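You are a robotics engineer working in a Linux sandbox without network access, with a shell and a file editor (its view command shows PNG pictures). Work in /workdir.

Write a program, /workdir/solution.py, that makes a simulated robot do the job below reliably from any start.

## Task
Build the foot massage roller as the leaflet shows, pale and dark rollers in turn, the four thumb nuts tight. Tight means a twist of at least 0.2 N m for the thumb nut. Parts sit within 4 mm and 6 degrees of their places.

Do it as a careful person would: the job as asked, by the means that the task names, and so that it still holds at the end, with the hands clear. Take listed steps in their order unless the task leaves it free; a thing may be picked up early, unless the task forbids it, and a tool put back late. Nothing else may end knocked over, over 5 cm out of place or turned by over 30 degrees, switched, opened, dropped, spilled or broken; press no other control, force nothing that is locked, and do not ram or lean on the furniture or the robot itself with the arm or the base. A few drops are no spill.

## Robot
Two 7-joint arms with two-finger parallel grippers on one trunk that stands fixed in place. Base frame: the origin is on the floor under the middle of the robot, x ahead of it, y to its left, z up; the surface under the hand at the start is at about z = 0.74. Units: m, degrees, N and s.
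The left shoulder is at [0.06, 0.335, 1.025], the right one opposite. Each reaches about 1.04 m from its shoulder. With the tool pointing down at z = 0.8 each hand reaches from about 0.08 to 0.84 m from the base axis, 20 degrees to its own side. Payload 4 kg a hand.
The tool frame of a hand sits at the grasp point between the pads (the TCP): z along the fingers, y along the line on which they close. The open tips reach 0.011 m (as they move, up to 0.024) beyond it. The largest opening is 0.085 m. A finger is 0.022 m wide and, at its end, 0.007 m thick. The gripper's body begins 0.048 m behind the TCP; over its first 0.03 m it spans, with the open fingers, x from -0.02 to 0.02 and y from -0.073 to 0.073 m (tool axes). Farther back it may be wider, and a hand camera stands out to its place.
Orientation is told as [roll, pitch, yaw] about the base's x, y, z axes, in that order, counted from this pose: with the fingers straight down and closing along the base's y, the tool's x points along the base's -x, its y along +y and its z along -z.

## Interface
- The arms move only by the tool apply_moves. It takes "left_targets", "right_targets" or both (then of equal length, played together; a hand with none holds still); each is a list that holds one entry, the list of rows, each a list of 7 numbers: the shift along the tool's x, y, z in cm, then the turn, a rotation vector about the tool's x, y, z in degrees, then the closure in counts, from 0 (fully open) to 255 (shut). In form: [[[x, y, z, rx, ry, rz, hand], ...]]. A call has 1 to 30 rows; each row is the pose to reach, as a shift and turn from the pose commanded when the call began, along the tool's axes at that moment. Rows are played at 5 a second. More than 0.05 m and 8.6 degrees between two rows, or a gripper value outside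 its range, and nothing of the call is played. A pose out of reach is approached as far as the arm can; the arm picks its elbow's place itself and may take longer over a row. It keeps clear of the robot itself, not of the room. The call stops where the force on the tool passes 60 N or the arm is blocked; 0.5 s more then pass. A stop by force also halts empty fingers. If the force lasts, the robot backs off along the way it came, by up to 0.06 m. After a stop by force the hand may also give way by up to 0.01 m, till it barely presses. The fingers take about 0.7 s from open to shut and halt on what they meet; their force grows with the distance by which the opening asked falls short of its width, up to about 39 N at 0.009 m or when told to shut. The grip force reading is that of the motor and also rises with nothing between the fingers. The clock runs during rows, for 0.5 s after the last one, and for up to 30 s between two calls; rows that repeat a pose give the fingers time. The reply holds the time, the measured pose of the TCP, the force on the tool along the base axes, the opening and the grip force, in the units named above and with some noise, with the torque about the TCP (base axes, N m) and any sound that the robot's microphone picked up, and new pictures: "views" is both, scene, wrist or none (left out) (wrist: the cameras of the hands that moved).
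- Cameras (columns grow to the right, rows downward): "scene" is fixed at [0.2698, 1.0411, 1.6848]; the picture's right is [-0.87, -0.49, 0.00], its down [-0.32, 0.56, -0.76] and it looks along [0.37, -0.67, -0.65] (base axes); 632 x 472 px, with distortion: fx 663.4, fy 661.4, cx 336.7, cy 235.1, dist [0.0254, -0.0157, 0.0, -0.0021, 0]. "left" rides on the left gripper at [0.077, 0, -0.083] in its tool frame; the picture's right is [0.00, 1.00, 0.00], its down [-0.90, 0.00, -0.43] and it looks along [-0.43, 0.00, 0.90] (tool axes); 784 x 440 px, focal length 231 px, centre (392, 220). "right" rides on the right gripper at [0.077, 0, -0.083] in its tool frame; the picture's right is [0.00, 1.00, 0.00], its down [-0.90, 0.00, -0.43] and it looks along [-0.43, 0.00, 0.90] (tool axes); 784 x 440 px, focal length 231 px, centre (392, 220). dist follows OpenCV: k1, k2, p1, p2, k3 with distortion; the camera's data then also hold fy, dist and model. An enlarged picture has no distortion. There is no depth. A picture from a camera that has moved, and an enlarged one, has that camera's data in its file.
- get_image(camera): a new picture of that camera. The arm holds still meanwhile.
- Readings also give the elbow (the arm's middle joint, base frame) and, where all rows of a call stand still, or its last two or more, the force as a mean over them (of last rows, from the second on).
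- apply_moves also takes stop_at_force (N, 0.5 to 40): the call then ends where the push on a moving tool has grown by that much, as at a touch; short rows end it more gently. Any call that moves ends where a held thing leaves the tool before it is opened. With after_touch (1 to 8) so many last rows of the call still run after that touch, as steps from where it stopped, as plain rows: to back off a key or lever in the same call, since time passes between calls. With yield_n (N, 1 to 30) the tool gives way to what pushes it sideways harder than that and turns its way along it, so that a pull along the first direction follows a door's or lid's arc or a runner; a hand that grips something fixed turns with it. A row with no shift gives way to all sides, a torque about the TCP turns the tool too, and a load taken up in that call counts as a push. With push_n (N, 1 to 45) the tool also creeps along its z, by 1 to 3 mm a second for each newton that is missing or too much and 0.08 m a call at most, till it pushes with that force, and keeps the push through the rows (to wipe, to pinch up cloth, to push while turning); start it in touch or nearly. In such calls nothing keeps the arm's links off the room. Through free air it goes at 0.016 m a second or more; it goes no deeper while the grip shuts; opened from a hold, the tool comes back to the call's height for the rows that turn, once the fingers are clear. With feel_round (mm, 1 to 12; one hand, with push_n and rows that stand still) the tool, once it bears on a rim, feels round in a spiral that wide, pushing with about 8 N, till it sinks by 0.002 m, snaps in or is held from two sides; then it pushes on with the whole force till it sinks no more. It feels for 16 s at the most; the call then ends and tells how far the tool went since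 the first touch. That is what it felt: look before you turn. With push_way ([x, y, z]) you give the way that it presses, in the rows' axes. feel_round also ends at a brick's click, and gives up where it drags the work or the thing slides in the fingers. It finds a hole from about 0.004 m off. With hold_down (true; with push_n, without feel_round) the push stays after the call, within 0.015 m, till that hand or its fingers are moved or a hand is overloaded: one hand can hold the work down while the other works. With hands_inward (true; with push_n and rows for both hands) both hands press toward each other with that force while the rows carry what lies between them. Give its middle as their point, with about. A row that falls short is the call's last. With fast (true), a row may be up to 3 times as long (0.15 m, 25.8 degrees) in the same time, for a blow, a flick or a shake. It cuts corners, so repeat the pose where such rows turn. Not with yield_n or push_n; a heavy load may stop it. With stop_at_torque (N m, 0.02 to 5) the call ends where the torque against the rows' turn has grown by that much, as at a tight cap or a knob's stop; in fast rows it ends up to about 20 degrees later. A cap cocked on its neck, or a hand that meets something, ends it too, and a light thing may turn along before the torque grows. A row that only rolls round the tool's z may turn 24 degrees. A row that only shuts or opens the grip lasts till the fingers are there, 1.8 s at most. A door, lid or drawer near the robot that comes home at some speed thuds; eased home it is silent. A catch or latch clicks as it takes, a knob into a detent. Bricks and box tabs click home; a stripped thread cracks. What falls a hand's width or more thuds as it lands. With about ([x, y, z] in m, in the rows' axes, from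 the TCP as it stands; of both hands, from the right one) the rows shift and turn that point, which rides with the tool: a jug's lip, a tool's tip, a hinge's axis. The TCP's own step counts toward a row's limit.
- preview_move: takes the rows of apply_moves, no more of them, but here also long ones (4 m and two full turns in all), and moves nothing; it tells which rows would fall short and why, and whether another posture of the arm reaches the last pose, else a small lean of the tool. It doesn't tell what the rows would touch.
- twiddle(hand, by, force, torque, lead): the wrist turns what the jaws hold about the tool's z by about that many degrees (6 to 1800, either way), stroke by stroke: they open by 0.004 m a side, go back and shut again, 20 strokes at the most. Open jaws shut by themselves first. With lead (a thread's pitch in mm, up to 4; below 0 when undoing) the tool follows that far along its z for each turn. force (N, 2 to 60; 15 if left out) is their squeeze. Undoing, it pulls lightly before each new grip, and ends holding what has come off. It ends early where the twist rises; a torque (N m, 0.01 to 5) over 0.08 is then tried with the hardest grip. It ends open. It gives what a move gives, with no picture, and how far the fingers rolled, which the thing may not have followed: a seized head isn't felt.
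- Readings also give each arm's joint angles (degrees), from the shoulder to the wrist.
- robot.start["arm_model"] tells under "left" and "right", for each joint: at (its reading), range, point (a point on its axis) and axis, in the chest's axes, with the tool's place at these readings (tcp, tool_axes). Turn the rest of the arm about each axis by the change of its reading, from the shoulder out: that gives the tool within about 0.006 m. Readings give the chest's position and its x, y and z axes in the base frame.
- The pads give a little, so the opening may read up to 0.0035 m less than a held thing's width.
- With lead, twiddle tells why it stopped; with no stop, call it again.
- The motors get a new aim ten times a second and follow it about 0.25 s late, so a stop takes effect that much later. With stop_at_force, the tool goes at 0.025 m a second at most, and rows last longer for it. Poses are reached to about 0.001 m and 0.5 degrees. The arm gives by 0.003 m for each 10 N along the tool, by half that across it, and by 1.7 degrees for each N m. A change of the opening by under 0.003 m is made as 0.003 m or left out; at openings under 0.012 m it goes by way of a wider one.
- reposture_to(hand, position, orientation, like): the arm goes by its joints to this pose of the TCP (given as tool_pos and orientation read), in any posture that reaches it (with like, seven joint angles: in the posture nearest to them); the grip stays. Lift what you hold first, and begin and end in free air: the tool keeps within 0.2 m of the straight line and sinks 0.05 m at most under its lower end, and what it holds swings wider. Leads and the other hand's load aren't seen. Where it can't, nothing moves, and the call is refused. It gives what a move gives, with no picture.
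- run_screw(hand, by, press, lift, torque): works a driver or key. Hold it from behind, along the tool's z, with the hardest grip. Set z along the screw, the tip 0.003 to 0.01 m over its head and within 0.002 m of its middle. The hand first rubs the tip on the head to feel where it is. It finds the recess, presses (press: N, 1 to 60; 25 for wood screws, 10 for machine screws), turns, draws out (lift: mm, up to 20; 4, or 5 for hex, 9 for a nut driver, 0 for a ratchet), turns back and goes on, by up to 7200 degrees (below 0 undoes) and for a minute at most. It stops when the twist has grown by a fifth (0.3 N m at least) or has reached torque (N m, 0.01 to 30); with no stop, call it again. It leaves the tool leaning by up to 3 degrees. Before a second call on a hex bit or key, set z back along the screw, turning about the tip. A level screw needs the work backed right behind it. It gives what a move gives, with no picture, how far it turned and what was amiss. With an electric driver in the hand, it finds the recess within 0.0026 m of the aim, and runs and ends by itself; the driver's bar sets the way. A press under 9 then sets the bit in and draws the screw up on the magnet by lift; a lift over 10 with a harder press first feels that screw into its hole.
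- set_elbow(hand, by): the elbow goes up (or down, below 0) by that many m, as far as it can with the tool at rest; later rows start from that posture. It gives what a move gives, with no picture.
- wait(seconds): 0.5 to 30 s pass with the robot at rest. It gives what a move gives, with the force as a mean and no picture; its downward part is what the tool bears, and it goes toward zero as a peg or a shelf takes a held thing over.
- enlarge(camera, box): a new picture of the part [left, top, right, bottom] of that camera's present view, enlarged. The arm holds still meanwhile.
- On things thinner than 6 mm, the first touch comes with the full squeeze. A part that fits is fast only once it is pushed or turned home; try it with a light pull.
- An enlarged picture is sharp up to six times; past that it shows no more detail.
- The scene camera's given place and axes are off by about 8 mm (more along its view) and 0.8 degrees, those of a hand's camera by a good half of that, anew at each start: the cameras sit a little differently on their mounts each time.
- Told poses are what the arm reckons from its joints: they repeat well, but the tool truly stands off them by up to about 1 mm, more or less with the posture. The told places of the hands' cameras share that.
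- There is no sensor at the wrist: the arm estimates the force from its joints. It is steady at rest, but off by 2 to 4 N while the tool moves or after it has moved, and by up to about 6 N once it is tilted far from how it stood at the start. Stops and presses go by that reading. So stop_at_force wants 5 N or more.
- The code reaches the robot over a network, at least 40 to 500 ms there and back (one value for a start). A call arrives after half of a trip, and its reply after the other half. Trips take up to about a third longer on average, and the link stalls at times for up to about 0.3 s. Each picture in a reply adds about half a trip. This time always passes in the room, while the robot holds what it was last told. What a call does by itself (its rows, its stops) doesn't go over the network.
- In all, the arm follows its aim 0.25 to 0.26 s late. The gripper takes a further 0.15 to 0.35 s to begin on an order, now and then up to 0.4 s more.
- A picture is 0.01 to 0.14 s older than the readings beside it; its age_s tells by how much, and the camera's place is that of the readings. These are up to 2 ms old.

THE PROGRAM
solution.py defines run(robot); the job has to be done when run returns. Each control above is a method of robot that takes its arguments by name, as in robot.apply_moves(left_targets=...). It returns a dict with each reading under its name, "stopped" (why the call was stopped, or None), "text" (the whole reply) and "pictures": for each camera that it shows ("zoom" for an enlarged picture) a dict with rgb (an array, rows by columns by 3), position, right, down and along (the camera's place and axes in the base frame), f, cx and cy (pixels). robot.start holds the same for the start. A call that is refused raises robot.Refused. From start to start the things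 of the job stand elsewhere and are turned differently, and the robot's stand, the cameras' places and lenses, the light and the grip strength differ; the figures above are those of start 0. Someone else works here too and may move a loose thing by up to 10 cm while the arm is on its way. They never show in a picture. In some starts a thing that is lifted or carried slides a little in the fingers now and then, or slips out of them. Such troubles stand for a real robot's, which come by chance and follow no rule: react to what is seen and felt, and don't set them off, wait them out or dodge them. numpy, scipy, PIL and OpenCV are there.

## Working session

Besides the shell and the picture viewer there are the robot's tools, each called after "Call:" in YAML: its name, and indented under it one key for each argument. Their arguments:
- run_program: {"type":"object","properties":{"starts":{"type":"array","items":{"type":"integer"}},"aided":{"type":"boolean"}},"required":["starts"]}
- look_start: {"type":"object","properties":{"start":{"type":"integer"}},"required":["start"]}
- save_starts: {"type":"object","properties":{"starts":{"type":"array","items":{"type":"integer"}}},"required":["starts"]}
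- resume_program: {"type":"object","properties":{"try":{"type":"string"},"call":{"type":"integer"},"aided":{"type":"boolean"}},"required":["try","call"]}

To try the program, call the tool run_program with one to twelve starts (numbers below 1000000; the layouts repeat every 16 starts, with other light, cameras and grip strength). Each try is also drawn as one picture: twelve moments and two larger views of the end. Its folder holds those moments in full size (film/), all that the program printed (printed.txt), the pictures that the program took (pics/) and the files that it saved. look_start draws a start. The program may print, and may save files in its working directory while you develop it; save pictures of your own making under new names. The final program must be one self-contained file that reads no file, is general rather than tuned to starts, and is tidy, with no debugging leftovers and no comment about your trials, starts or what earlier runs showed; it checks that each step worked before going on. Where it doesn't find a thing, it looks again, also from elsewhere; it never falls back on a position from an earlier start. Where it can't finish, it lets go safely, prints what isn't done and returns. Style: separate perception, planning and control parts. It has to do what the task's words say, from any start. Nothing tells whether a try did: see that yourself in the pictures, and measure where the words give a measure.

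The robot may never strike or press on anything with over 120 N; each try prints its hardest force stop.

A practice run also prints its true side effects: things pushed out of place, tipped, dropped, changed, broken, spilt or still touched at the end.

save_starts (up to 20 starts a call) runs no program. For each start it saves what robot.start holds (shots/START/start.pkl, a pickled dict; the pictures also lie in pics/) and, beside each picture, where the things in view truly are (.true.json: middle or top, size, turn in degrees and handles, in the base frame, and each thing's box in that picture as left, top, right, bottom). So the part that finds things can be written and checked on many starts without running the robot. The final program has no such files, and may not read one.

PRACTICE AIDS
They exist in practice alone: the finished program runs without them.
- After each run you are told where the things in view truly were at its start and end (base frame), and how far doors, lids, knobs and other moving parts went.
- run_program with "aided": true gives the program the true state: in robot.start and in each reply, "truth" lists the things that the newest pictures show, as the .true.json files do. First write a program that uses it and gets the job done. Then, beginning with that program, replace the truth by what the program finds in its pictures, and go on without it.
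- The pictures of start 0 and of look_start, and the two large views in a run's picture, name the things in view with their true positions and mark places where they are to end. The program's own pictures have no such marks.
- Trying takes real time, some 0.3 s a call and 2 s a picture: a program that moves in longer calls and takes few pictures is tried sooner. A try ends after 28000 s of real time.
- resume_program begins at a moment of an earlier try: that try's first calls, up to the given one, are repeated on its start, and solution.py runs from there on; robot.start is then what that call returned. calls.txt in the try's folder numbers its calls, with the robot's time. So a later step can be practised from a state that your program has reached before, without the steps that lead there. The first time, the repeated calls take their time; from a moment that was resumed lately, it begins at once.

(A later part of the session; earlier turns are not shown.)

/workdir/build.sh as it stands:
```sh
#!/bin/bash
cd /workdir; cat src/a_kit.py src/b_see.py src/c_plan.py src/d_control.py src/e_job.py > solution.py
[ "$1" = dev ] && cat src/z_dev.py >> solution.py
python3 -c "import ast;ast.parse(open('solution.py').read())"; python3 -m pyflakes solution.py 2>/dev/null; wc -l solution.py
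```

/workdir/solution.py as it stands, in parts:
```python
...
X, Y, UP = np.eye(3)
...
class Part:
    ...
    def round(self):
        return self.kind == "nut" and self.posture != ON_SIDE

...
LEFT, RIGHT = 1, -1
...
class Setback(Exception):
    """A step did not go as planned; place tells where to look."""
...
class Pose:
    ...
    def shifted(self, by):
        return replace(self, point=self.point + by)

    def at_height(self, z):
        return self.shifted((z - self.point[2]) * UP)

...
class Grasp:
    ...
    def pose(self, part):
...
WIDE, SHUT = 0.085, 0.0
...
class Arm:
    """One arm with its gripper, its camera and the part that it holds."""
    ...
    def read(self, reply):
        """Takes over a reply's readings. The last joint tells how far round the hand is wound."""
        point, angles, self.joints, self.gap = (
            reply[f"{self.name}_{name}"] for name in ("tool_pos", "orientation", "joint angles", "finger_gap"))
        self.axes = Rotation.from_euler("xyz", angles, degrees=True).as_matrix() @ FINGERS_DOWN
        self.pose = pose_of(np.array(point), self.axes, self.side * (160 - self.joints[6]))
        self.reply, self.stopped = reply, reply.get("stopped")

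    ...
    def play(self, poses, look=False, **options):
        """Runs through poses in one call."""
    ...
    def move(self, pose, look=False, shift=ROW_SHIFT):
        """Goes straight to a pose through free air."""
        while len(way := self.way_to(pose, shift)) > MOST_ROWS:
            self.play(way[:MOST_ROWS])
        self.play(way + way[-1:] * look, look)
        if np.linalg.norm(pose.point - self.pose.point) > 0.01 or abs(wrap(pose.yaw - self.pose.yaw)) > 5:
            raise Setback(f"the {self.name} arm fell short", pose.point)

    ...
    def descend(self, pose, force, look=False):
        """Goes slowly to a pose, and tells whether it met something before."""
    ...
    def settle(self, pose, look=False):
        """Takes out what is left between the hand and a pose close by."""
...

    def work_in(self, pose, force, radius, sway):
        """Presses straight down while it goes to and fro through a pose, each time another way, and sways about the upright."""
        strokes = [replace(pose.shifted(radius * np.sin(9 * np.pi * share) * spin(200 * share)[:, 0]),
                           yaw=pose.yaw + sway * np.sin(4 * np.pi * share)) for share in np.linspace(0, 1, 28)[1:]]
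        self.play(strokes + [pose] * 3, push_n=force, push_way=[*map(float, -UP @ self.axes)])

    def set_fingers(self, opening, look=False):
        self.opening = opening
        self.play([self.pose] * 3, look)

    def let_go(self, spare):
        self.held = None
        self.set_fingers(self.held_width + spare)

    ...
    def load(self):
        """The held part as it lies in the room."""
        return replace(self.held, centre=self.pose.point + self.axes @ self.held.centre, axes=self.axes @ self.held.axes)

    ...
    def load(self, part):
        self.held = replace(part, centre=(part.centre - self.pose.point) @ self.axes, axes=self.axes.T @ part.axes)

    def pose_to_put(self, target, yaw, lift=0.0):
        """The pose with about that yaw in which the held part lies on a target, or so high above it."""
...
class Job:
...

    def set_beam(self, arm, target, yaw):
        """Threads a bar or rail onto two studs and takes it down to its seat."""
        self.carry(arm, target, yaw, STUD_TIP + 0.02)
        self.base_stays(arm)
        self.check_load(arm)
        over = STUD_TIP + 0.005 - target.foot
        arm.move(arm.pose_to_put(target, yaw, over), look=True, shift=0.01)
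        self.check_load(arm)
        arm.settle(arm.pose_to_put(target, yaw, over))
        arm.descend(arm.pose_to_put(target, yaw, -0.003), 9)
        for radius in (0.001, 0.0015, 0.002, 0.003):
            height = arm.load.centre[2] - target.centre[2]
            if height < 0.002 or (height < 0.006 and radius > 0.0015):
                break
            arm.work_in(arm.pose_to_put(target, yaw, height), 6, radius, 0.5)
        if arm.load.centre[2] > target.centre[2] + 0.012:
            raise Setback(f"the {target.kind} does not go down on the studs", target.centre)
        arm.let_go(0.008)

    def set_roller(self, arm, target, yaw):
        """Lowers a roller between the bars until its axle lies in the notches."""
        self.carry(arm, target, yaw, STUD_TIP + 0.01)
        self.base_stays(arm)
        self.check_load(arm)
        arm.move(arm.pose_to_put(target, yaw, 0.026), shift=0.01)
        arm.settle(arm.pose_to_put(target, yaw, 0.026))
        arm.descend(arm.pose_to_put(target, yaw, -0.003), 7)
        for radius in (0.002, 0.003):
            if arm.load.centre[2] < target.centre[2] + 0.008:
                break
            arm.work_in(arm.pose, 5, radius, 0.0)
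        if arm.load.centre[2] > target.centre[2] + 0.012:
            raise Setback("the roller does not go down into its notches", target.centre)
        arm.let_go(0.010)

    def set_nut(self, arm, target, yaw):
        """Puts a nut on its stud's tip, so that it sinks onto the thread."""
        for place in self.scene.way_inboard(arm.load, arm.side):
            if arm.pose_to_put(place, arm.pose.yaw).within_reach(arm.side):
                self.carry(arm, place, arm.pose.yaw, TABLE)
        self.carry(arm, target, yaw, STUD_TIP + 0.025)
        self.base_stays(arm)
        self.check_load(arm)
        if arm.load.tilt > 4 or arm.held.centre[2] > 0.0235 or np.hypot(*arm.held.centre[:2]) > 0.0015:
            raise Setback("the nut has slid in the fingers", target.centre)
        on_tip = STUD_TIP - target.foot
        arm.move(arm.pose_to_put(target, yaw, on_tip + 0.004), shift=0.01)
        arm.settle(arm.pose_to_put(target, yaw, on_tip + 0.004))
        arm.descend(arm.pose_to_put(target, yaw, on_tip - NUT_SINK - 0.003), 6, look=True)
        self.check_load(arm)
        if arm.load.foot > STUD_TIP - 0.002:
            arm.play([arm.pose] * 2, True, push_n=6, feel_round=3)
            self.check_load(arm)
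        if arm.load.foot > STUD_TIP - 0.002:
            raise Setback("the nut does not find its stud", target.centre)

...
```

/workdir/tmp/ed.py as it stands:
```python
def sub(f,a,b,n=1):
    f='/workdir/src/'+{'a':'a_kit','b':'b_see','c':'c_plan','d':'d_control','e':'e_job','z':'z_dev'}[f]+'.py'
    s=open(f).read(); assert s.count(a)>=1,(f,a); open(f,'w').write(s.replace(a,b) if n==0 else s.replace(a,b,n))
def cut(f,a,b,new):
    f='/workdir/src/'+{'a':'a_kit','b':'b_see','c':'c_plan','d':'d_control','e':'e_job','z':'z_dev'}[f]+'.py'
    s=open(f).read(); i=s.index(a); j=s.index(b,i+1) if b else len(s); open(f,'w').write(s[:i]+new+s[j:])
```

Call:
resume_program:
  try: "027_start185"
  call: 255
  aided: true

```text
start 185: the program ran to its end; ended at 730 s after 120 calls; force stops 0; side effects: fr rail1 is still touched; picture: runs/028_start185/film.png
truly, at the start (base frame, m): roller base middle [0.747, 0.033, 0.775], turned -85.0 degrees; notched bar middle [0.718, 0.24, 0.755], turned -11.0 degrees; top rail middle [0.8, 0.39, 0.746], turned 1.0 degrees; notched bar middle [0.768, 0.325, 0.755], turned -4.0 degrees; top rail middle [0.776, 0.468, 0.746], turned 3.0 degrees; ribbed roller middle [0.746, -0.186, 0.762], turned -92.0 degrees; studded roller middle [0.742, -0.336, 0.762], turned -92.0 degrees; ribbed roller middle [0.745, -0.236, 0.762], turned -92.0 degrees; studded roller middle [0.74, -0.386, 0.762], turned -92.0 degrees; ribbed roller middle [0.743, -0.286, 0.762], turned -92.0 degrees; thumb nut middle [0.558, 0.041, 0.747], turned 173.0 degrees; thumb nut middle [0.588, 0.094, 0.747], turned 173.0 degrees; thumb nut middle [0.629, 0.02, 0.747], turned 168.0 degrees; thumb nut middle [0.629, -0.067, 0.747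], turned 179.0 degrees; roller rest middle [0.743, -0.286, 0.746], turned -92.0 degrees
truly, at the end (base frame, m): roller base middle [0.659, 0.029, 0.775], turned -90.0 degrees; notched bar middle [0.719, 0.029, 0.773], turned -90.0 degrees; top rail middle [0.801, 0.39, 0.746], turned 1.0 degrees; notched bar middle [0.599, 0.029, 0.773], turned -90.0 degrees; top rail middle [0.598, 0.028, 0.802], turned -90.0 degrees; ribbed roller middle [0.659, 0.129, 0.782], turned -89.0 degrees; studded roller middle [0.66, 0.079, 0.782], turned -90.0 degrees; ribbed roller middle [0.659, 0.029, 0.782], turned -90.0 degrees; studded roller middle [0.659, -0.021, 0.782], turned -89.0 degrees; ribbed roller middle [0.659, -0.071, 0.782], turned -89.0 degrees; roller rest middle [0.743, -0.286, 0.746], turned -92.0 degrees; leaflet middle [1.012, -0.083, 0.873], turned -74.0 degrees
7 0 0
  down d[-0.4  0.3  0.3] yaw0.4 F[0.0, -0.3, 1.6] t594  hand): the force on the tool changed by as much as was asked; the commanded pose now lies on the row's line, as far along as th
  feel2 d[ 1.6 -0.2 -8.4] yaw1.3 F[-0.3, -0.5, 0.5] t598  hand): it sank and bears again, or is held from two sides; the commanded pose is now the measured one
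2 0 0 0.8
  down d[  1.   -0.2 -10.1] yaw1.2 F[0.8, -1.8, 2.4] t607 
2 0 0 -0.8
  down d[ 0.2 -0.2  5.4] yaw-0.5 F[-1.6, 0.6, 1.9] t616  hand): the force on the tool changed by as much as was asked; the commanded pose now lies on the row's line, as far along as th
  feel2 d[  1.4  -0.4 -16.6] yaw-0.1 F[0.4, -0.4, 0.7] t620  hand): it sank and bears again, or is held from two sides; the commanded pose is now the measured one
2 1.2 1.2 0.3
  down d[ 2.2  0.8 -8.4] yaw0.4 F[-4.1, -2.6, 4.1] t630 
2 -1.2 -1.2 0.3
  down d[ 0.4 -1.2 -7. ] yaw1.0 F[-1.5, 1.1, 7.8] t638 
4 0 1.7 0
  down d[ 0.7  0.6 -8.6] yaw0.0 F[-1.6, -4.9, 3.6] t647 
4 0 -1.7 0
  down d[ 1.5 -2.1  5.4] yaw0.6 F[-0.1, -0.6, 1.5] t656  hand): the force on the tool changed by as much as was asked; the commanded pose now lies on the row's line, as far along as th
  feel4 d[-0.9 -0.3 -2.9] yaw0.3 F[1.0, 0.1, 2.8] t660  hand): it sank and bears again, or is held from two sides; the commanded pose is now the measured one
  feel4 d[  0.1  -1.1 -13.1] yaw-0.1 F[1.0, -0.7, 1.4] t666  hand): it sank and bears again, or is held from two sides; the commanded pose is now the measured one
4 1.7 0 0
  down d[ 1.4  0.3 -0.8] yaw0.6 F[-2.2, 0.4, 0.7] t676  hand): the force on the tool changed by as much as was asked; the commanded pose now lies on the row's line, as far along as th
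  feel4 d[  0.8  -0.1 -11.9] yaw0.8 F[-1.3, -0.6, -0.6] t679  hand): it sank and bears again, or is held from two sides; the commanded pose is now the measured one
4 -1.7 0 0
  down d[-0.3 -0.5 -8.9] yaw0.6 F[1.0, 1.0, 4.9] t686 
4 0 0 0.8
  down d[  1.   -0.3 -12.6] yaw1.2 F[0.0, -0.2, 1.9] t694 
4 0 0 -0.8
  down d[ 0.7  0.1 -9.2] yaw-0.5 F[-1.2, -0.5, 5.3] t703 
4 1.2 1.2 0.3
  down d[ 2.3  1.  -3.6] yaw0.7 F[-0.3, -1.6, 1.8] t714  hand): the force on the tool changed by as much as was asked; the commanded pose now lies on the row's line, as far along as th
  feel4 d[  0.2  -0.4 -17.2] yaw-0.4 F[0.0, -2.0, 0.8] t720  hand): it sank and bears again, or is held from two sides; the commanded pose is now the measured one
4 -1.2 -1.2 0.3
  down d[-0.2 -1.2 -9.4] yaw0.9 F[1.3, 1.2, 2.8] t730
```

```bash
cd /workdir && cut -c1-230 runs/028_start185/printed.txt | head -24
```

```text
  feel3 d[  0.7   0.  -16.2] yaw0.5 F[0.8, 0.1, -0.4] t547  hand): it sank and bears again, or is held from two sides; the commanded pose is now the measured one
2 0 1.7 0
  down d[ 0.8  0.4 -8.3] yaw0.5 F[-1.9, -3.5, 5.9] t556 
2 0 -1.7 0
  down d[ 1.  -1.6 -8.3] yaw0.4 F[-1.6, 0.5, 7.4] t566 
2 1.7 0 0
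  down d[ 2.4  0.  -2.6] yaw0.4 F[-0.9, 0.3, 0.6] t576  hand): the force on the tool changed by as much as was asked; the commanded pose now lies on the row's line, as far along as th
  feel2 d[  0.4  -0.8 -16.4] yaw0.2 F[0.4, -1.7, 1.0] t583  hand): it sank and bears again, or is held from two sides; the commanded pose is now the measured one
2 -1.7 0 0
  down d[-0.4  0.3  0.3] yaw0.4 F[0.0, -0.3, 1.6] t594  hand): the force on the tool changed by as much as was asked; the commanded pose now lies on the row's line, as far along as th
  feel2 d[ 1.6 -0.2 -8.4] yaw1.3 F[-0.3, -0.5, 0.5] t598  hand): it sank and bears again, or is held from two sides; the commanded pose is now the measured one
2 0 0 0.8
  down d[  1.   -0.2 -10.1] yaw1.2 F[0.8, -1.8, 2.4] t607 
2 0 0 -0.8
  down d[ 0.2 -0.2  5.4] yaw-0.5 F[-1.6, 0.6, 1.9] t616  hand): the force on the tool changed by as much as was asked; the commanded pose now lies on the row's line, as far along as th
  feel2 d[  1.4  -0.4 -16.6] yaw-0.1 F[0.4, -0.4, 0.7] t620  hand): it sank and bears again, or is held from two sides; the commanded pose is now the measured one
2 1.2 1.2 0.3
  down d[ 2.2  0.8 -8.4] yaw0.4 F[-4.1, -2.6, 4.1] t630 
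2 -1.2 -1.2 0.3
  down d[ 0.4 -1.2 -7. ] yaw1.0 F[-1.5, 1.1, 7.8] t638 
4 0 1.7 0
  down d[ 0.7  0.6 -8.6] yaw0.0 F[-1.6, -4.9, 3.6] t647 
4 0 -1.7 0
  down d[ 1.5 -2.1  5.4] yaw0.6 F[-0.1, -0.6, 1.5] t656  hand): the force on the tool changed by as much as was asked; the commanded pose now lies on the row's line, as far along as th
```

```bash
cd /workdir && ./build.sh && cat >> solution.py <<'E'

def run(robot):
    arm=Arm.__new__(Arm); arm.robot,arm.side,arm.name=robot,LEFT,'left'; arm.held=None; arm.opening=SHUT; arm.read(robot.start)
    p0=arm.pose; down=lambda:[*map(float,-UP@arm.axes)]; out=[]
    def st(tag): out.append(f"{tag} {np.round((arm.pose.point-p0.point)*1000,1)} w{arm.pose.yaw-p0.yaw:.1f} {(arm.stopped or '')[30:44]}|")
    def feel(r,n):
        arm.play([arm.pose]*2,push_n=n,feel_round=r,push_way=down()); st(f'f')
    feel(3,6); c=p0=arm.pose; print(out); zs=c.point[2]
    for r in (2,3,0):
      for dx,dy,dw in ((0,1.5,0),(0,-1.5,0),(1.5,0,0),(-1.5,0,0),(0,0,0.7),(0,0,-0.7),(1.2,1.2,0.3),(-1.2,-1.2,0.3)):
        out.clear()
        arm.move(c.shifted(0.026*UP),shift=0.004); arm.settle(c.shifted(0.026*UP))
        arm.move(c.shifted(0.013*UP),shift=0.004)
        q=replace(c.shifted(np.array([dx,dy,0])/1000),yaw=c.yaw+dw)
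        arm.move(q.shifted(0.012*UP)); arm.descend(q.shifted(-0.003*UP),9)
        st('down')
        for k in range(3):
            if arm.pose.point[2]>zs+0.002:
                if r: feel(r,6)
                else: arm.work_in(q.at_height(arm.pose.point[2]),6,(0.001,0.002,0.003)[k],0.5); st('ros')
        print(r,dx,dy,dw,*out)
E
```

```text
1637 solution.py
```

Call:
resume_program:
  try: "027_start185"
  call: 255
  aided: true

```text
start 185: the program ran to its end; ended at 985 s after 197 calls; force stops 0; side effects: fr rail1 is still touched; picture: runs/029_start185/film.png
truly, at the start (base frame, m): roller base middle [0.747, 0.033, 0.775], turned -85.0 degrees; notched bar middle [0.718, 0.24, 0.755], turned -11.0 degrees; top rail middle [0.8, 0.39, 0.746], turned 1.0 degrees; notched bar middle [0.768, 0.325, 0.755], turned -4.0 degrees; top rail middle [0.776, 0.468, 0.746], turned 3.0 degrees; ribbed roller middle [0.746, -0.186, 0.762], turned -92.0 degrees; studded roller middle [0.742, -0.336, 0.762], turned -92.0 degrees; ribbed roller middle [0.745, -0.236, 0.762], turned -92.0 degrees; studded roller middle [0.74, -0.386, 0.762], turned -92.0 degrees; ribbed roller middle [0.743, -0.286, 0.762], turned -92.0 degrees; thumb nut middle [0.558, 0.041, 0.747], turned 173.0 degrees; thumb nut middle [0.588, 0.094, 0.747], turned 173.0 degrees; thumb nut middle [0.629, 0.02, 0.747], turned 168.0 degrees; thumb nut middle [0.629, -0.067, 0.747], turned 179.0 degrees; roller rest middle [0.743, -0.286, 0.746], turned -92.0 degrees
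truly, at the end (base frame, m): roller base middle [0.658, 0.03, 0.775], turned -89.0 degrees; notched bar middle [0.718, 0.03, 0.773], turned -89.0 degrees; top rail middle [0.801, 0.39, 0.746], turned 1.0 degrees; notched bar middle [0.599, 0.028, 0.773], turned -89.0 degrees; top rail middle [0.598, 0.028, 0.802], turned -89.0 degrees; ribbed roller middle [0.657, 0.129, 0.782], turned -89.0 degrees; studded roller middle [0.658, 0.079, 0.782], turned -89.0 degrees; ribbed roller middle [0.658, 0.029, 0.782], turned -89.0 degrees; studded roller middle [0.659, -0.021, 0.782], turned -88.0 degrees; ribbed roller middle [0.66, -0.071, 0.782], turned -89.0 degrees; thumb nut middle [0.551, 0.039, 0.747], turned -158.0 degrees; thumb nut middle [0.552, -0.02, 0.747], turned 138.0 degrees; thumb nut middle [0.551, -0.08, 0.747], turned 149.0 degrees; roller rest middle [0.743, -0.286, 0.746], turned -92.0 degrees; leaflet middle [1.012, -0.083, 0.873], turned -74.0 degrees
['f [  0.7   0.  -16.2] w0.5 it sank and be|']
2 0 1.5 0 down [0.6 0.6 7.9] w-0.1 the force on t| f [ 0.8 -0.9 -0.1] w0.1 it sank and be|
2 0 -1.5 0 down [ 0.5 -1.1  3.6] w0.2 the force on t| f [ 0.6  0.6 -0.1] w-1.2 it sank and be|
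2 1.5 0 0 down [0.7 0.3 7.6] w0.2 the force on t| f [ 0.6  0.4 -0.4] w0.9 it sank and be|
2 -1.5 0 0 down [-0.1  0.8  7.6] w0.0 the force on t| f [ 1.2 -0.6  0. ] w-0.1 it sank and be|
2 0 0 0.7 down [0.5 0.  3.3] w0.9 the force on t| f [ 0.6  0.1 -0.5] w1.4 |
2 0 0 -0.7 down [ 0.6 -0.2 -0.6] w-0.6 |
2 1.2 1.2 0.3 down [ 1.   0.9 -0.6] w0.0 |
2 -1.2 -1.2 0.3 down [-0.3 -0.7  7.3] w0.1 the force on t| f [ 0.5  0.7 -0.6] w0.5 it sank and be|
3 0 1.5 0 down [0.3 1.2 7.1] w-0.2 the force on t| f [ 1.1  0.2 -1. ] w-0.3 it sank and be|
3 0 -1.5 0 down [-0.6 -0.9  2.4] w-0.1 the force on t| f [ 1.2  0.  -1. ] w-0.1 it sank and be|
3 1.5 0 0 down [1.2 0.3 3.8] w0.0 the force on t| f [ 0.6 -0.1 -0.9] w-0.1 it sank and be|
3 -1.5 0 0 down [-0.8 -0.3 -0.5] w0.0 |
3 0 0 0.7 down [-0.2 -0.3  6.7] w0.7 the force on t| f [-0.4  0.7 -1.2] w0.7 it sank and be|
3 0 0 -0.7 down [ 0.2 -0.3 -1.3] w-0.8 |
3 1.2 1.2 0.3 down [ 0.5  1.1 12.1] w0.2 the force on t| f [-0.5 -0.7 -1.8] w-0.8 it sank and be|
3 -1.2 -1.2 0.3 down [-1.  -1.1  6.2] w0.3 the force on t| f [-0.1 -2.1 -2. ] w1.3 it sank and be|
0 0 1.5 0 down [ 0.5  0.1 19.8] w-0.3 the force on t| ros [ 0.9  1.5 19.6] w0.2 | ros [-0.4  1.5 19.7] w-0.1 | ros [-0.7  1.7 19.7] w0.1 |
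0 0 -1.5 0 down [ 1.2 -0.9 19.4] w0.3 the force on t| ros [-0.2 -1.  19.4] w-0.3 | ros [-0.5 -2.2 -2.4] w0.0 |
0 1.5 0 0 down [ 0.7 -2.4  6.6] w-0.2 the force on t| ros [ 1.2 -2.2  6.5] w-0.2 | ros [ 0.   0.2 -3. ] w0.0 |
0 -1.5 0 0 down [-0.7  1.2 -2.1] w-0.1 |
0 0 0 0.7 down [ 0.5  0.5 18.2] w0.3 the force on t| ros [ 0.1  0.2 18.1] w0.6 | ros [ 0.1  0.3 17.9] w0.8 | ros [-0.6  0.4  4.4] w0.6 |
0 0 0 -0.7 down [0.1 0.1 4.7] w-0.7 the force on t| ros [0.8 0.  4.6] w-0.6 | ros [0.5 0.  4.6] w-0.8 | ros [-0.1  0.   4.6] w-1.0 |
0 1.2 1.2 0.3 down [0.6 1.3 1.9] w0.3 the force on t|
0 -1.2 -1.2 0.3 down [-0.9  0.1  4.4] w0.3 the force on t| ros [-0.4 -0.1  4.3] w0.4 | ros [-0.4 -0.2  4.3] w0.5 | ros [-1.1 -2.3  4.2] w0.4 |
```

```bash
cd /workdir/tmp && cat > e1.py <<'E'
from ed import *
cut('d','    def work_in(','    def set_fingers','''    def feel_down(self, look=False):
        """Presses the held part straight down and feels round until it sinks."""
        self.play([self.pose] * 2, look, push_n=6, feel_round=3, push_way=[*map(float, -UP @ self.axes)])

''')
sub('e','''        arm.settle(arm.pose_to_put(target, yaw, over))
        arm.descend(arm.pose_to_put(target, yaw, -0.003), 9)
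        for radius in (0.001, 0.0015, 0.002, 0.003):
            height = arm.load.centre[2] - target.centre[2]
            if height < 0.002 or (height < 0.006 and radius > 0.0015):
                break
            arm.work_in(arm.pose_to_put(target, yaw, height), 6, radius, 0.5)
        if arm.load.centre[2] > target.centre[2] + 0.012:
            raise Setback(f"the {target.kind} does not go down on the studs", target.centre)
        arm.let_go(0.008)
''','''        arm.settle(arm.pose_to_put(target, yaw, over))
        arm.descend(arm.pose_to_put(target, yaw, -0.003), 9)
        self.press_home(arm, target, (0.002, 0.004, 0.006, 0.006))
        arm.let_go(0.008)
''')
sub('e','''        for radius in (0.002, 0.003):
            if arm.load.centre[2] < target.centre[2] + 0.008:
                break
            arm.work_in(arm.pose, 5, radius, 0.0)
        if arm.load.centre[2] > target.centre[2] + 0.012:
            raise Setback("the roller does not go down into its notches", target.centre)
''','''        self.press_home(arm, target, (0.008, 0.008))
''')
sub('e','''    def set_beam(''','''    def press_home(self, arm, target, margins):
        """Feels the held part down into its seat, once for each margin by which it still stands too high."""
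        for margin in margins:
            if arm.load.centre[2] > target.centre[2] + margin:
                arm.feel_down()
        if arm.load.centre[2] > target.centre[2] + 0.012:
            raise Setback(f"the {target.kind} part does not go down into its seat", target.centre)

    def set_beam(''')
sub('e','arm.play([arm.pose] * 2, True, push_n=6, feel_round=3)','arm.feel_down(look=True)')
E
python3 e1.py; cd ..; ./build.sh dev; echo "ATTEMPTS=5" >> solution.py
```

```text
1700 solution.py
```

Call:
run_program:
  starts: [190,191,192,193,194,195,196,197,198,199,200,201]
  aided: true

```text
start 190: the program ran to its end; ended at 1885 s after 632 calls; force stops 0; side effects: none; picture: runs/030_start190/film.png
truly, at the start (base frame, m): roller base middle [0.727, 0.048, 0.775], turned -89.0 degrees; notched bar middle [0.723, 0.232, 0.755], turned -4.0 degrees; top rail middle [0.713, 0.381, 0.746], turned 5.0 degrees; notched bar middle [0.752, 0.304, 0.755], turned 8.0 degrees; top rail middle [0.784, 0.449, 0.746], turned 3.0 degrees; ribbed roller middle [0.777, -0.202, 0.762], turned -122.0 degrees; studded roller middle [0.698, -0.329, 0.762], turned -122.0 degrees; ribbed roller middle [0.751, -0.244, 0.762], turned -122.0 degrees; studded roller middle [0.671, -0.371, 0.762], turned -122.0 degrees; ribbed roller middle [0.724, -0.287, 0.762], turned -122.0 degrees; thumb nut middle [0.582, 0.148, 0.747], turned 156.0 degrees; thumb nut middle [0.583, 0.089, 0.747], turned -167.0 degrees; thumb nut middle [0.592, 0.041, 0.747], turned 161.0 degrees; thumb nut middle [0.611, -0.071, 0.747], turned 156.0 degrees
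truly, at the end (base frame, m): roller base middle [0.658, 0.03, 0.775], turned -91.0 degrees; notched bar middle [0.718, 0.028, 0.773], turned -91.0 degrees; top rail middle [0.718, 0.028, 0.794], turned -91.0 degrees; notched bar middle [0.598, 0.031, 0.773], turned -91.0 degrees; top rail middle [0.598, 0.03, 0.794], turned -91.0 degrees; ribbed roller middle [0.66, 0.129, 0.782], turned -91.0 degrees; studded roller middle [0.659, 0.079, 0.782], turned -91.0 degrees; ribbed roller middle [0.658, 0.03, 0.782], turned -91.0 degrees; studded roller middle [0.658, -0.021, 0.782], turned -91.0 degrees; ribbed roller middle [0.657, -0.071, 0.782], turned -91.0 degrees; thumb nut middle [0.72, 0.157, 0.807], turned 82.0 degrees; thumb nut middle [0.6, 0.159, 0.807], turned 103.0 degrees; thumb nut middle [0.596, -0.097, 0.807], turned -106.0 degrees; thumb nut middle [0.716, -0.099, 0.807], turned -161.0 degrees; roller rest middle [0.724, -0.287, 0.746], turned -122.0 degrees
far bar: the nut part is not where it was
near rail: the rail part slipped out
The foot massage roller is built.
clock 1885 calls 632 cpu 59

start 191: the program ran to its end; ended at 1747 s after 626 calls; force stops 0; side effects: none; picture: runs/030_start191/film.png
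truly, at the start (base frame, m): roller base middle [0.798, 0.05, 0.775], turned -84.0 degrees; notched bar middle [0.753, 0.267, 0.755], turned 4.0 degrees; top rail middle [0.736, 0.384, 0.746], turned -2.0 degrees; notched bar middle [0.73, 0.336, 0.755], turned 0.0 degrees; top rail middle [0.683, 0.456, 0.746], turned -12.0 degrees; ribbed roller middle [0.603, -0.171, 0.762], turned -60.0 degrees; studded roller middle [0.679, -0.3, 0.762], turned -60.0 degrees; ribbed roller middle [0.628, -0.214, 0.762], turned -60.0 degrees; studded roller middle [0.704, -0.343, 0.762], turned -60.0 degrees; ribbed roller middle [0.654, -0.257, 0.762], turned -60.0 degrees; thumb nut middle [0.611, 0.198, 0.747], turned 147.0 degrees; thumb nut middle [0.671, 0.08, 0.747], turned 174.0 degrees; thumb nut middle [0.603, 0.004, 0.747], turned -164.0 degrees; thumb nut middle [0.646, -0.066, 0.747], turned 158.0 degrees; roller rest middle [0.654, -0.257, 0.746], turned -60.0 degrees
truly, at the end (base frame, m): roller base middle [0.642, 0.049, 0.775], turned -93.0 degrees; notched bar middle [0.702, 0.047, 0.773], turned -93.0 degrees; top rail middle [0.703, 0.046, 0.794], turned -93.0 degrees; notched bar middle [0.583, 0.053, 0.773], turned -93.0 degrees; top rail middle [0.583, 0.052, 0.794], turned -93.0 degrees; ribbed roller middle [0.647, 0.15, 0.782], turned -92.0 degrees; studded roller middle [0.645, 0.1, 0.782], turned -93.0 degrees; ribbed roller middle [0.643, 0.051, 0.782], turned -93.0 degrees; studded roller middle [0.64, -0.001, 0.782], turned -93.0 degrees; ribbed roller middle [0.637, -0.05, 0.782], turned -92.0 degrees; thumb nut middle [0.708, 0.175, 0.807], turned 77.0 degrees; thumb nut middle [0.588, 0.18, 0.807], turned 84.0 degrees; thumb nut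 middle [0.577, -0.076, 0.807], turned -136.0 degrees; thumb nut middle [0.697, -0.081, 0.807], turned 157.0 degrees; roller rest middle [0.654, -0.257, 0.746], turned -60.0 degrees
far bar: the nut part is not where it was
far rail: the far rail does not sit in its place
far rail: the rail part is not where it was
The foot massage roller is built.
clock 1747 calls 626 cpu 60

start 192: the program ran to its end; ended at 1825 s after 625 calls; force stops 0; side effects: none; picture: runs/030_start192/film.png
truly, at the start (base frame, m): roller base middle [0.767, 0.057, 0.775], turned -82.0 degrees; notched bar middle [0.675, 0.272, 0.755], turned -2.0 degrees; top rail middle [0.735, 0.387, 0.746], turned 1.0 degrees; notched bar middle [0.678, 0.333, 0.755], turned -1.0 degrees; top rail middle [0.72, 0.475, 0.746], turned -10.0 degrees; ribbed roller middle [0.714, -0.171, 0.762], turned -68.0 degrees; studded roller middle [0.771, -0.31, 0.762], turned -68.0 degrees; ribbed roller middle [0.733, -0.217, 0.762], turned -68.0 degrees; studded roller middle [0.789, -0.356, 0.762], turned -68.0 degrees; ribbed roller middle [0.752, -0.264, 0.762], turned -68.0 degrees; thumb nut middle [0.594, 0.151, 0.747], turned -168.0 degrees; thumb nut middle [0.632, 0.067, 0.747], turned 177.0 degrees; thumb nut middle [0.604, 0.01, 0.747], turned -162.0 degrees; thumb nut middle [0.545, 0.075, 0.747], turned -159.0 degrees; roller rest middle [0.752, -0.264, 0.746], turned -68.0 degrees
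truly, at the end (base frame, m): roller base middle [0.638, 0.05, 0.775], turned -90.0 degrees; notched bar middle [0.699, 0.049, 0.773], turned -91.0 degrees; top rail middle [0.699, 0.048, 0.794], turned -90.0 degrees; top rail middle [0.578, 0.051, 0.794], turned -91.0 degrees; ribbed roller middle [0.639, 0.15, 0.782], turned -91.0 degrees; studded roller middle [0.639, 0.1, 0.782], turned -90.0 degrees; ribbed roller middle [0.638, 0.05, 0.782], turned -91.0 degrees; thumb nut middle [0.7, 0.177, 0.807], turned 113.0 degrees; thumb nut middle [0.697, -0.079, 0.807], turned -85.0 degrees; thumb nut middle [0.58, 0.178, 0.807], turned 64.0 degrees; roller rest middle [0.752, -0.264, 0.746], turned -68.0 degrees
far bar: the nut part slipped out
The foot massage roller is built.
clock 1825 calls 625 cpu 54

start 193: the program ran to its end; ended at 1838 s after 647 calls; force stops 0; side effects: none; picture: runs/030_start193/film.png
truly, at the start (base frame, m): roller base middle [0.77, 0.065, 0.775], turned -101.0 degrees; notched bar middle [0.73, 0.262, 0.755], turned 1.0 degrees; top rail middle [0.767, 0.387, 0.746], turned 0.0 degrees; notched bar middle [0.773, 0.32, 0.755], turned 3.0 degrees; top rail middle [0.694, 0.47, 0.746], turned 2.0 degrees; ribbed roller middle [0.633, -0.151, 0.762], turned -65.0 degrees; studded roller middle [0.695, -0.287, 0.762], turned -65.0 degrees; ribbed roller middle [0.653, -0.196, 0.762], turned -65.0 degrees; studded roller middle [0.716, -0.333, 0.762], turned -65.0 degrees; ribbed roller middle [0.674, -0.242, 0.762], turned -65.0 degrees; thumb nut middle [0.605, 0.198, 0.747], turned 163.0 degrees; thumb nut middle [0.611, 0.126, 0.747], turned -179.0 degrees; thumb nut middle [0.591, 0.064, 0.747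], turned 148.0 degrees; thumb nut middle [0.586, -0.04, 0.747], turned 176.0 degrees; roller rest middle [0.674, -0.242, 0.746], turned -65.0 degrees
truly, at the end (base frame, m): roller base middle [0.638, 0.067, 0.775], turned -90.0 degrees; notched bar middle [0.699, 0.066, 0.773], turned -90.0 degrees; top rail middle [0.698, 0.067, 0.794], turned -91.0 degrees; notched bar middle [0.579, 0.067, 0.773], turned -90.0 degrees; top rail middle [0.579, 0.067, 0.794], turned -91.0 degrees; ribbed roller middle [0.639, 0.167, 0.782], turned -91.0 degrees; studded roller middle [0.639, 0.116, 0.782], turned -91.0 degrees; ribbed roller middle [0.638, 0.067, 0.782], turned -91.0 degrees; studded roller middle [0.638, 0.017, 0.782], turned -91.0 degrees; ribbed roller middle [0.638, -0.034, 0.782], turned -91.0 degrees; thumb nut middle [0.579, 0.195, 0.807], turned 134.0 degrees; thumb nut middle [0.699, 0.195, 0.807], turned 136.0 degrees; thumb nut middle [0.697, -0.061, 0.807], turned 132.0 degrees; thumb nut middle [0.577, -0.061, 0.807], turned 162.0 degrees; roller rest middle [0.674, -0.242, 0.746], turned -65.0 degrees
far rail: the rail part slipped out
The foot massage roller is built.
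clock 1838 calls 647 cpu 53

start 194: the program ran to its end; ended at 1887 s after 638 calls; force stops 0; side effects: none; picture: runs/030_start194/film.png
truly, at the start (base frame, m): roller base middle [0.801, 0.067, 0.775], turned -93.0 degrees; notched bar middle [0.715, 0.252, 0.755], turned 3.0 degrees; top rail middle [0.783, 0.382, 0.746], turned -1.0 degrees; notched bar middle [0.709, 0.316, 0.755], turned -7.0 degrees; top rail middle [0.745, 0.483, 0.746], turned -1.0 degrees; ribbed roller middle [0.752, -0.159, 0.762], turned -89.0 degrees; studded roller middle [0.755, -0.309, 0.762], turned -89.0 degrees; ribbed roller middle [0.753, -0.209, 0.762], turned -89.0 degrees; studded roller middle [0.756, -0.359, 0.762], turned -89.0 degrees; ribbed roller middle [0.754, -0.259, 0.762], turned -89.0 degrees; thumb nut middle [0.668, 0.07, 0.747], turned -172.0 degrees; thumb nut middle [0.676, -0.025, 0.747], turned 175.0 degrees; thumb nut middle [0.616, 0.018, 0.747], turned 154.0 degrees; thumb nut middle [0.612, -0.054, 0.747], turned -148.0 degrees
truly, at the end (base frame, m): roller base middle [0.648, 0.051, 0.775], turned -90.0 degrees; notched bar middle [0.708, 0.051, 0.773], turned -90.0 degrees; top rail middle [0.709, 0.051, 0.794], turned -90.0 degrees; notched bar middle [0.588, 0.051, 0.773], turned -90.0 degrees; top rail middle [0.589, 0.05, 0.794], turned -90.0 degrees; ribbed roller middle [0.65, 0.151, 0.782], turned -90.0 degrees; studded roller middle [0.649, 0.101, 0.782], turned -90.0 degrees; ribbed roller middle [0.649, 0.051, 0.782], turned -90.0 degrees; thumb nut middle [0.709, 0.179, 0.807], turned 108.0 degrees; thumb nut middle [0.589, 0.179, 0.807], turned 10.0 degrees; roller rest middle [0.754,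 -0.259, 0.746], turned -89.0 degrees
near right nut: the nut part slipped out
The foot massage roller is built.
clock 1887 calls 638 cpu 55

start 195: the program ran to its end; ended at 1845 s after 622 calls; force stops 0; side effects: none; picture: runs/030_start195/film.png
truly, at the start (base frame, m): roller base middle [0.759, 0.071, 0.775], turned -97.0 degrees; notched bar middle [0.704, 0.268, 0.755], turned 4.0 degrees; top rail middle [0.738, 0.372, 0.746], turned 2.0 degrees; notched bar middle [0.73, 0.315, 0.755], turned 0.0 degrees; top rail middle [0.678, 0.437, 0.746], turned 8.0 degrees; ribbed roller middle [0.694, -0.156, 0.762], turned -88.0 degrees; studded roller middle [0.699, -0.305, 0.762], turned -88.0 degrees; ribbed roller middle [0.696, -0.205, 0.762], turned -88.0 degrees; studded roller middle [0.7, -0.355, 0.762], turned -88.0 degrees; ribbed roller middle [0.697, -0.255, 0.762], turned -88.0 degrees; thumb nut middle [0.565, 0.129, 0.747], turned 149.0 degrees; thumb nut middle [0.617, 0.139, 0.747], turned -159.0 degrees; thumb nut middle [0.604, 0.03, 0.747], turned 157.0 degrees; thumb nut middle [0.61, -0.029, 0.747], turned -168.0 degrees; roller rest middle [0.697, -0.255, 0.746], turned -88.0 degrees
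truly, at the end (base frame, m): roller base middle [0.645, 0.049, 0.775], turned -92.0 degrees; notched bar middle [0.705, 0.047, 0.773], turned -92.0 degrees; top rail middle [0.706, 0.047, 0.794], turned -92.0 degrees; notched bar middle [0.585, 0.05, 0.773], turned -92.0 degrees; top rail middle [0.586, 0.051, 0.794], turned -92.0 degrees; ribbed roller middle [0.649, 0.149, 0.782], turned -92.0 degrees; studded roller middle [0.648, 0.099, 0.782], turned -92.0 degrees; ribbed roller middle [0.645, 0.048, 0.782], turned -92.0 degrees; studded roller middle [0.643, -0.001, 0.782], turned -92.0 degrees; ribbed roller middle [0.642, -0.051, 0.782], turned -92.0 degrees; thumb nut middle [0.59, 0.179, 0.807], turned 64.0 degrees; thumb nut middle [0.71, 0.174, 0.807], turned 135.0 degrees; thumb nut middle [0.58, -0.077, 0.807], turned -170.0 degrees; roller rest middle [0.697, -0.255, 0.746], turned -88.0 degrees
The foot massage roller is built.
clock 1845 calls 622 cpu 51

start 196: the program ran to its end; ended at 1620 s after 631 calls; force stops 0; side effects: none; picture: runs/030_start196/film.png
truly, at the start (base frame, m): roller base middle [0.761, 0.057, 0.775], turned -95.0 degrees; notched bar middle [0.68, 0.267, 0.755], turned 3.0 degrees; top rail middle [0.756, 0.387, 0.746], turned 1.0 degrees; notched bar middle [0.72, 0.318, 0.755], turned 2.0 degrees; top rail middle [0.75, 0.447, 0.746], turned 2.0 degrees; ribbed roller middle [0.665, -0.183, 0.762], turned -83.0 degrees; studded roller middle [0.684, -0.331, 0.762], turned -83.0 degrees; ribbed roller middle [0.671, -0.232, 0.762], turned -83.0 degrees; studded roller middle [0.69, -0.381, 0.762], turned -83.0 degrees; ribbed roller middle [0.677, -0.282, 0.762], turned -83.0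 degrees; thumb nut middle [0.569, 0.061, 0.747], turned 171.0 degrees; thumb nut middle [0.631, 0.131, 0.747], turned -171.0 degrees; thumb nut middle [0.624, 0.017, 0.747], turned -176.0 degrees; thumb nut middle [0.628, -0.091, 0.747], turned 162.0 degrees; roller rest middle [0.677, -0.282, 0.746], turned -83.0 degrees
truly, at the end (base frame, m): roller base middle [0.659, 0.029, 0.775], turned -91.0 degrees; notched bar middle [0.719, 0.027, 0.773], turned -91.0 degrees; top rail middle [0.719, 0.028, 0.794], turned -91.0 degrees; notched bar middle [0.598, 0.031, 0.773], turned -91.0 degrees; top rail middle [0.599, 0.029, 0.794], turned -91.0 degrees; ribbed roller middle [0.659, 0.129, 0.782], turned -92.0 degrees; studded roller middle [0.659, 0.079, 0.782], turned -91.0 degrees; ribbed roller middle [0.659, 0.029, 0.782], turned -91.0 degrees; studded roller middle [0.658, -0.021, 0.782], turned -91.0 degrees; ribbed roller middle [0.658, -0.071, 0.782], turned -92.0 degrees; thumb nut middle [0.601, 0.158, 0.807], turned 80.0 degrees; thumb nut middle [0.721, 0.156, 0.807], turned 97.0 degrees; thumb nut middle [0.597, -0.098, 0.807], turned -151.0 degrees; thumb nut middle [0.717, -0.1, 0.807], turned 159.0 degrees; roller rest middle [0.677, -0.282, 0.746], turned -83.0 degrees
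The foot massage roller is built.
clock 1620 calls 631 cpu 52

start 197: the program ran to its end; ended at 1833 s after 624 calls; force stops 0; side effects: none; picture: runs/030_start197/film.png
truly, at the start (base frame, m): roller base middle [0.795, 0.071, 0.775], turned -102.0 degrees; notched bar middle [0.75, 0.263, 0.755], turned 1.0 degrees; top rail middle [0.77, 0.366, 0.746], turned 2.0 degrees; notched bar middle [0.703, 0.305, 0.755], turned 0.0 degrees; top rail middle [0.736, 0.453, 0.746], turned 11.0 degrees; ribbed roller middle [0.708, -0.159, 0.762], turned -75.0 degrees; studded roller middle [0.746, -0.304, 0.762], turned -75.0 degrees; ribbed roller middle [0.721, -0.208, 0.762], turned -75.0 degrees; studded roller middle [0.759, -0.353, 0.762], turned -75.0 degrees; ribbed roller middle [0.733, -0.256, 0.762], turned -75.0 degrees; thumb nut middle [0.626, 0.203, 0.747], turned 156.0 degrees; thumb nut middle [0.643, 0.134, 0.747], turned -163.0 degrees; thumb nut middle [0.608, 0.019, 0.747], turned -163.0 degrees; thumb nut middle [0.563, 0.077, 0.747], turned 164.0 degrees; roller rest middle [0.733, -0.256, 0.746], turned -75.0 degrees
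truly, at the end (base frame, m): roller base middle [0.65, 0.05, 0.775], turned -91.0 degrees; notched bar middle [0.711, 0.05, 0.773], turned -91.0 degrees; top rail middle [0.711, 0.05, 0.794], turned -91.0 degrees; notched bar middle [0.59, 0.05, 0.773], turned -90.0 degrees; top rail middle [0.59, 0.05, 0.794], turned -90.0 degrees; ribbed roller middle [0.651, 0.15, 0.782], turned -90.0 degrees; studded roller middle [0.651, 0.1, 0.782], turned -90.0 degrees; ribbed roller middle [0.649, 0.05, 0.782], turned -90.0 degrees; studded roller middle [0.65, 0.0, 0.782], turned -90.0 degrees; ribbed roller middle [0.65, -0.05, 0.782], turned -90.0 degrees; thumb nut middle [0.711, 0.177, 0.807], turned 129.0 degrees; thumb nut middle [0.591, 0.179, 0.807], turned 108.0 degrees; thumb nut middle [0.709, -0.079, 0.807], turned -133.0 degrees; thumb nut middle [0.589, -0.077, 0.807], turned -106.0 degrees; roller rest middle [0.733, -0.256, 0.746], turned -75.0 degrees
The foot massage roller is built.
clock 1833 calls 624 cpu 51

start 198: the program ran to its end; ended at 1647 s after 631 calls; force stops 0; side effects: none; picture: runs/030_start198/film.png
truly, at the start (base frame, m): roller base middle [0.795, 0.033, 0.775], turned -97.0 degrees; notched bar middle [0.67, 0.23, 0.755], turned 3.0 degrees; top rail middle [0.734, 0.345, 0.746], turned -5.0 degrees; notched bar middle [0.776, 0.282, 0.755], turned -1.0 degrees; top rail middle [0.814, 0.413, 0.746], turned -2.0 degrees; ribbed roller middle [0.64, -0.202, 0.762], turned -68.0 degrees; studded roller middle [0.695, -0.341, 0.762], turned -68.0 degrees; ribbed roller middle [0.658, -0.248, 0.762], turned -68.0 degrees; studded roller middle [0.714, -0.388, 0.762], turned -68.0 degrees; ribbed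 roller middle [0.677, -0.295, 0.762], turned -68.0 degrees; thumb nut middle [0.646, 0.141, 0.747], turned 177.0 degrees; thumb nut middle [0.586, 0.125, 0.747], turned -168.0 degrees; thumb nut middle [0.665, 0.013, 0.747], turned -169.0 degrees; thumb nut middle [0.591, -0.002, 0.747], turned 143.0 degrees; roller rest middle [0.677, -0.295, 0.746], turned -68.0 degrees
truly, at the end (base frame, m): roller base middle [0.657, 0.028, 0.775], turned -91.0 degrees; notched bar middle [0.718, 0.027, 0.773], turned -91.0 degrees; top rail middle [0.718, 0.026, 0.794], turned -91.0 degrees; notched bar middle [0.598, 0.03, 0.773], turned -91.0 degrees; top rail middle [0.598, 0.029, 0.794], turned -91.0 degrees; ribbed roller middle [0.659, 0.128, 0.782], turned -91.0 degrees; studded roller middle [0.66, 0.078, 0.782], turned -92.0 degrees; ribbed roller middle [0.658, 0.028, 0.782], turned -91.0 degrees; studded roller middle [0.656, -0.021, 0.782], turned -92.0 degrees; ribbed roller middle [0.656, -0.072, 0.782], turned -91.0 degrees; thumb nut middle [0.6, 0.157, 0.807], turned 74.0 degrees; thumb nut middle [0.72, 0.155, 0.807], turned 118.0 degrees; thumb nut middle [0.715, -0.101, 0.807], turned -139.0 degrees; thumb nut middle [0.595, -0.099, 0.807], turned 172.0 degrees; roller rest middle [0.677, -0.295, 0.746], turned -68.0 degrees
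near rail: the rail part slipped out
The foot massage roller is built.
clock 1647 calls 631 cpu 54

start 199: the program ran to its end; ended at 1940 s after 621 calls; force stops 0; side effects: none; picture: runs/030_start199/film.png
truly, at the start (base frame, m): roller base middle [0.797, 0.047, 0.775], turned -110.0 degrees; notched bar middle [0.756, 0.253, 0.755], turned -5.0 degrees; top rail middle [0.741, 0.394, 0.746], turned 1.0 degrees; notched bar middle [0.715, 0.317, 0.755], turned 0.0 degrees; top rail middle [0.81, 0.465, 0.746], turned -3.0 degrees; ribbed roller middle [0.737, -0.185, 0.762], turned -98.0 degrees; studded roller middle [0.715, -0.333, 0.762], turned -98.0 degrees; ribbed roller middle [0.73, -0.234, 0.762], turned -98.0 degrees; studded roller middle [0.708, -0.383, 0.762], turned -98.0 degrees; ribbed roller middle [0.722, -0.284, 0.762], turned -98.0 degrees; thumb nut middle [0.606, 0.134, 0.747], turned -168.0 degrees; thumb nut middle [0.566, 0.057, 0.747], turned -175.0 degrees; thumb nut middle [0.62, 0.084, 0.747], turned -157.0 degrees; thumb nut middle [0.63, -0.066, 0.747], turned 179.0 degrees; roller rest middle [0.722, -0.284, 0.746], turned -98.0 degrees
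truly, at the end (base frame, m): roller base middle [0.653, 0.032, 0.775], turned -92.0 degrees; notched bar middle [0.713, 0.03, 0.773], turned -92.0 degrees; top rail middle [0.713, 0.029, 0.794], turned -92.0 degrees; notched bar middle [0.592, 0.034, 0.773], turned -92.0 degrees; top rail middle [0.593, 0.035, 0.794], turned -92.0 degrees; ribbed roller middle [0.657, 0.132, 0.782], turned -91.0 degrees; studded roller middle [0.654, 0.082, 0.782], turned -92.0 degrees; ribbed roller middle [0.653, 0.032, 0.782], turned -91.0 degrees; studded roller middle [0.651, -0.018, 0.782], turned -92.0 degrees; ribbed roller middle [0.649, -0.068, 0.782], turned -91.0 degrees; thumb nut middle [0.718, 0.157, 0.807], turned 105.0 degrees; thumb nut middle [0.598, 0.162, 0.807], turned 97.0 degrees; thumb nut middle [0.588, -0.094, 0.807], turned -99.0 degrees; thumb nut middle [0.708, -0.099, 0.807], turned -150.0 degrees; roller rest middle [0.722, -0.284, 0.746], turned -98.0 degrees
The foot massage roller is built.
clock 1940 calls 621 cpu 53

start 200: the program ran to its end; ended at 1755 s after 606 calls; force stops 0; side effects: none; picture: runs/030_start200/film.png
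truly, at the start (base frame, m): roller base middle [0.783, 0.033, 0.775], turned -90.0 degrees; notched bar middle [0.686, 0.224, 0.755], turned -4.0 degrees; top rail middle [0.713, 0.368, 0.746], turned 1.0 degrees; notched bar middle [0.708, 0.312, 0.755], turned -2.0 degrees; top rail middle [0.671, 0.461, 0.746], turned -17.0 degrees; ribbed roller middle [0.758, -0.177, 0.762], turned -83.0 degrees; studded roller middle [0.775, -0.326, 0.762], turned -83.0 degrees; ribbed roller middle [0.764, -0.227, 0.762], turned -83.0 degrees; studded roller middle [0.781, -0.376, 0.762], turned -83.0 degrees; ribbed roller middle [0.77, -0.277, 0.762], turned -83.0 degrees; thumb nut middle [0.599, 0.162, 0.747], turned 171.0 degrees; thumb nut middle [0.599, 0.07, 0.747], turned 147.0 degrees; thumb nut middle [0.625, -0.092, 0.747], turned 172.0 degrees; thumb nut middle [0.584, -0.037, 0.747], turned -161.0 degrees
truly, at the end (base frame, m): roller base middle [0.658, 0.029, 0.775], turned -90.0 degrees; notched bar middle [0.719, 0.03, 0.773], turned -90.0 degrees; top rail middle [0.719, 0.029, 0.794], turned -90.0 degrees; notched bar middle [0.599, 0.03, 0.773], turned -90.0 degrees; top rail middle [0.598, 0.029, 0.794], turned -90.0 degrees; ribbed roller middle [0.659, 0.131, 0.782], turned -90.0 degrees; studded roller middle [0.658, 0.08, 0.782], turned -90.0 degrees; ribbed roller middle [0.659, 0.03, 0.782], turned -91.0 degrees; thumb nut middle [0.719, 0.157, 0.807], turned 100.0 degrees; thumb nut middle [0.599, 0.157, 0.807], turned 61.0 degrees; roller rest middle [0.77, -0.277, 0.746], turned -84.0 degrees
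The foot massage roller is built.
clock 1755 calls 606 cpu 50

start 201: the program ran to its end; ended at 1656 s after 609 calls; force stops 0; side effects: none; picture: runs/030_start201/film.png
truly, at the start (base frame, m): roller base middle [0.747, 0.033, 0.775], turned -85.0 degrees; notched bar middle [0.718, 0.24, 0.755], turned -11.0 degrees; top rail middle [0.8, 0.39, 0.746], turned 1.0 degrees; notched bar middle [0.768, 0.325, 0.755], turned -4.0 degrees; top rail middle [0.776, 0.468, 0.746], turned 3.0 degrees; ribbed roller middle [0.746, -0.186, 0.762], turned -92.0 degrees; studded roller middle [0.742, -0.336, 0.762], turned -92.0 degrees; ribbed roller middle [0.745, -0.236, 0.762], turned -92.0 degrees; studded roller middle [0.74, -0.386, 0.762], turned -92.0 degrees; ribbed roller middle [0.743, -0.286, 0.762], turned -92.0 degrees; thumb nut middle [0.558, 0.041, 0.747], turned 173.0 degrees; thumb nut middle [0.588, 0.094, 0.747], turned 173.0 degrees; thumb nut middle [0.629, 0.02, 0.747], turned 168.0 degrees; thumb nut middle [0.629, -0.067, 0.747], turned 179.0 degrees
truly, at the end (base frame, m): roller base middle [0.657, 0.031, 0.775], turned -91.0 degrees; notched bar middle [0.717, 0.029, 0.773], turned -91.0 degrees; top rail middle [0.716, 0.031, 0.794], turned -91.0 degrees; notched bar middle [0.597, 0.033, 0.773], turned -91.0 degrees; top rail middle [0.597, 0.032, 0.794], turned -91.0 degrees; ribbed roller middle [0.659, 0.131, 0.782], turned -92.0 degrees; studded roller middle [0.658, 0.081, 0.782], turned -92.0 degrees; ribbed roller middle [0.657, 0.031, 0.782], turned -92.0 degrees; studded roller middle [0.656, -0.019, 0.782], turned -92.0 degrees; ribbed roller middle [0.654, -0.068, 0.782], turned -92.0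 degrees; thumb nut middle [0.6, 0.16, 0.807], turned 79.0 degrees; thumb nut middle [0.72, 0.158, 0.807], turned 78.0 degrees; thumb nut middle [0.594, -0.095, 0.807], turned -167.0 degrees; thumb nut middle [0.714, -0.098, 0.807], turned -157.0 degrees; roller rest middle [0.743, -0.286, 0.746], turned -92.0 degrees
The foot massage roller is built.
clock 1656 calls 609 cpu 53
```

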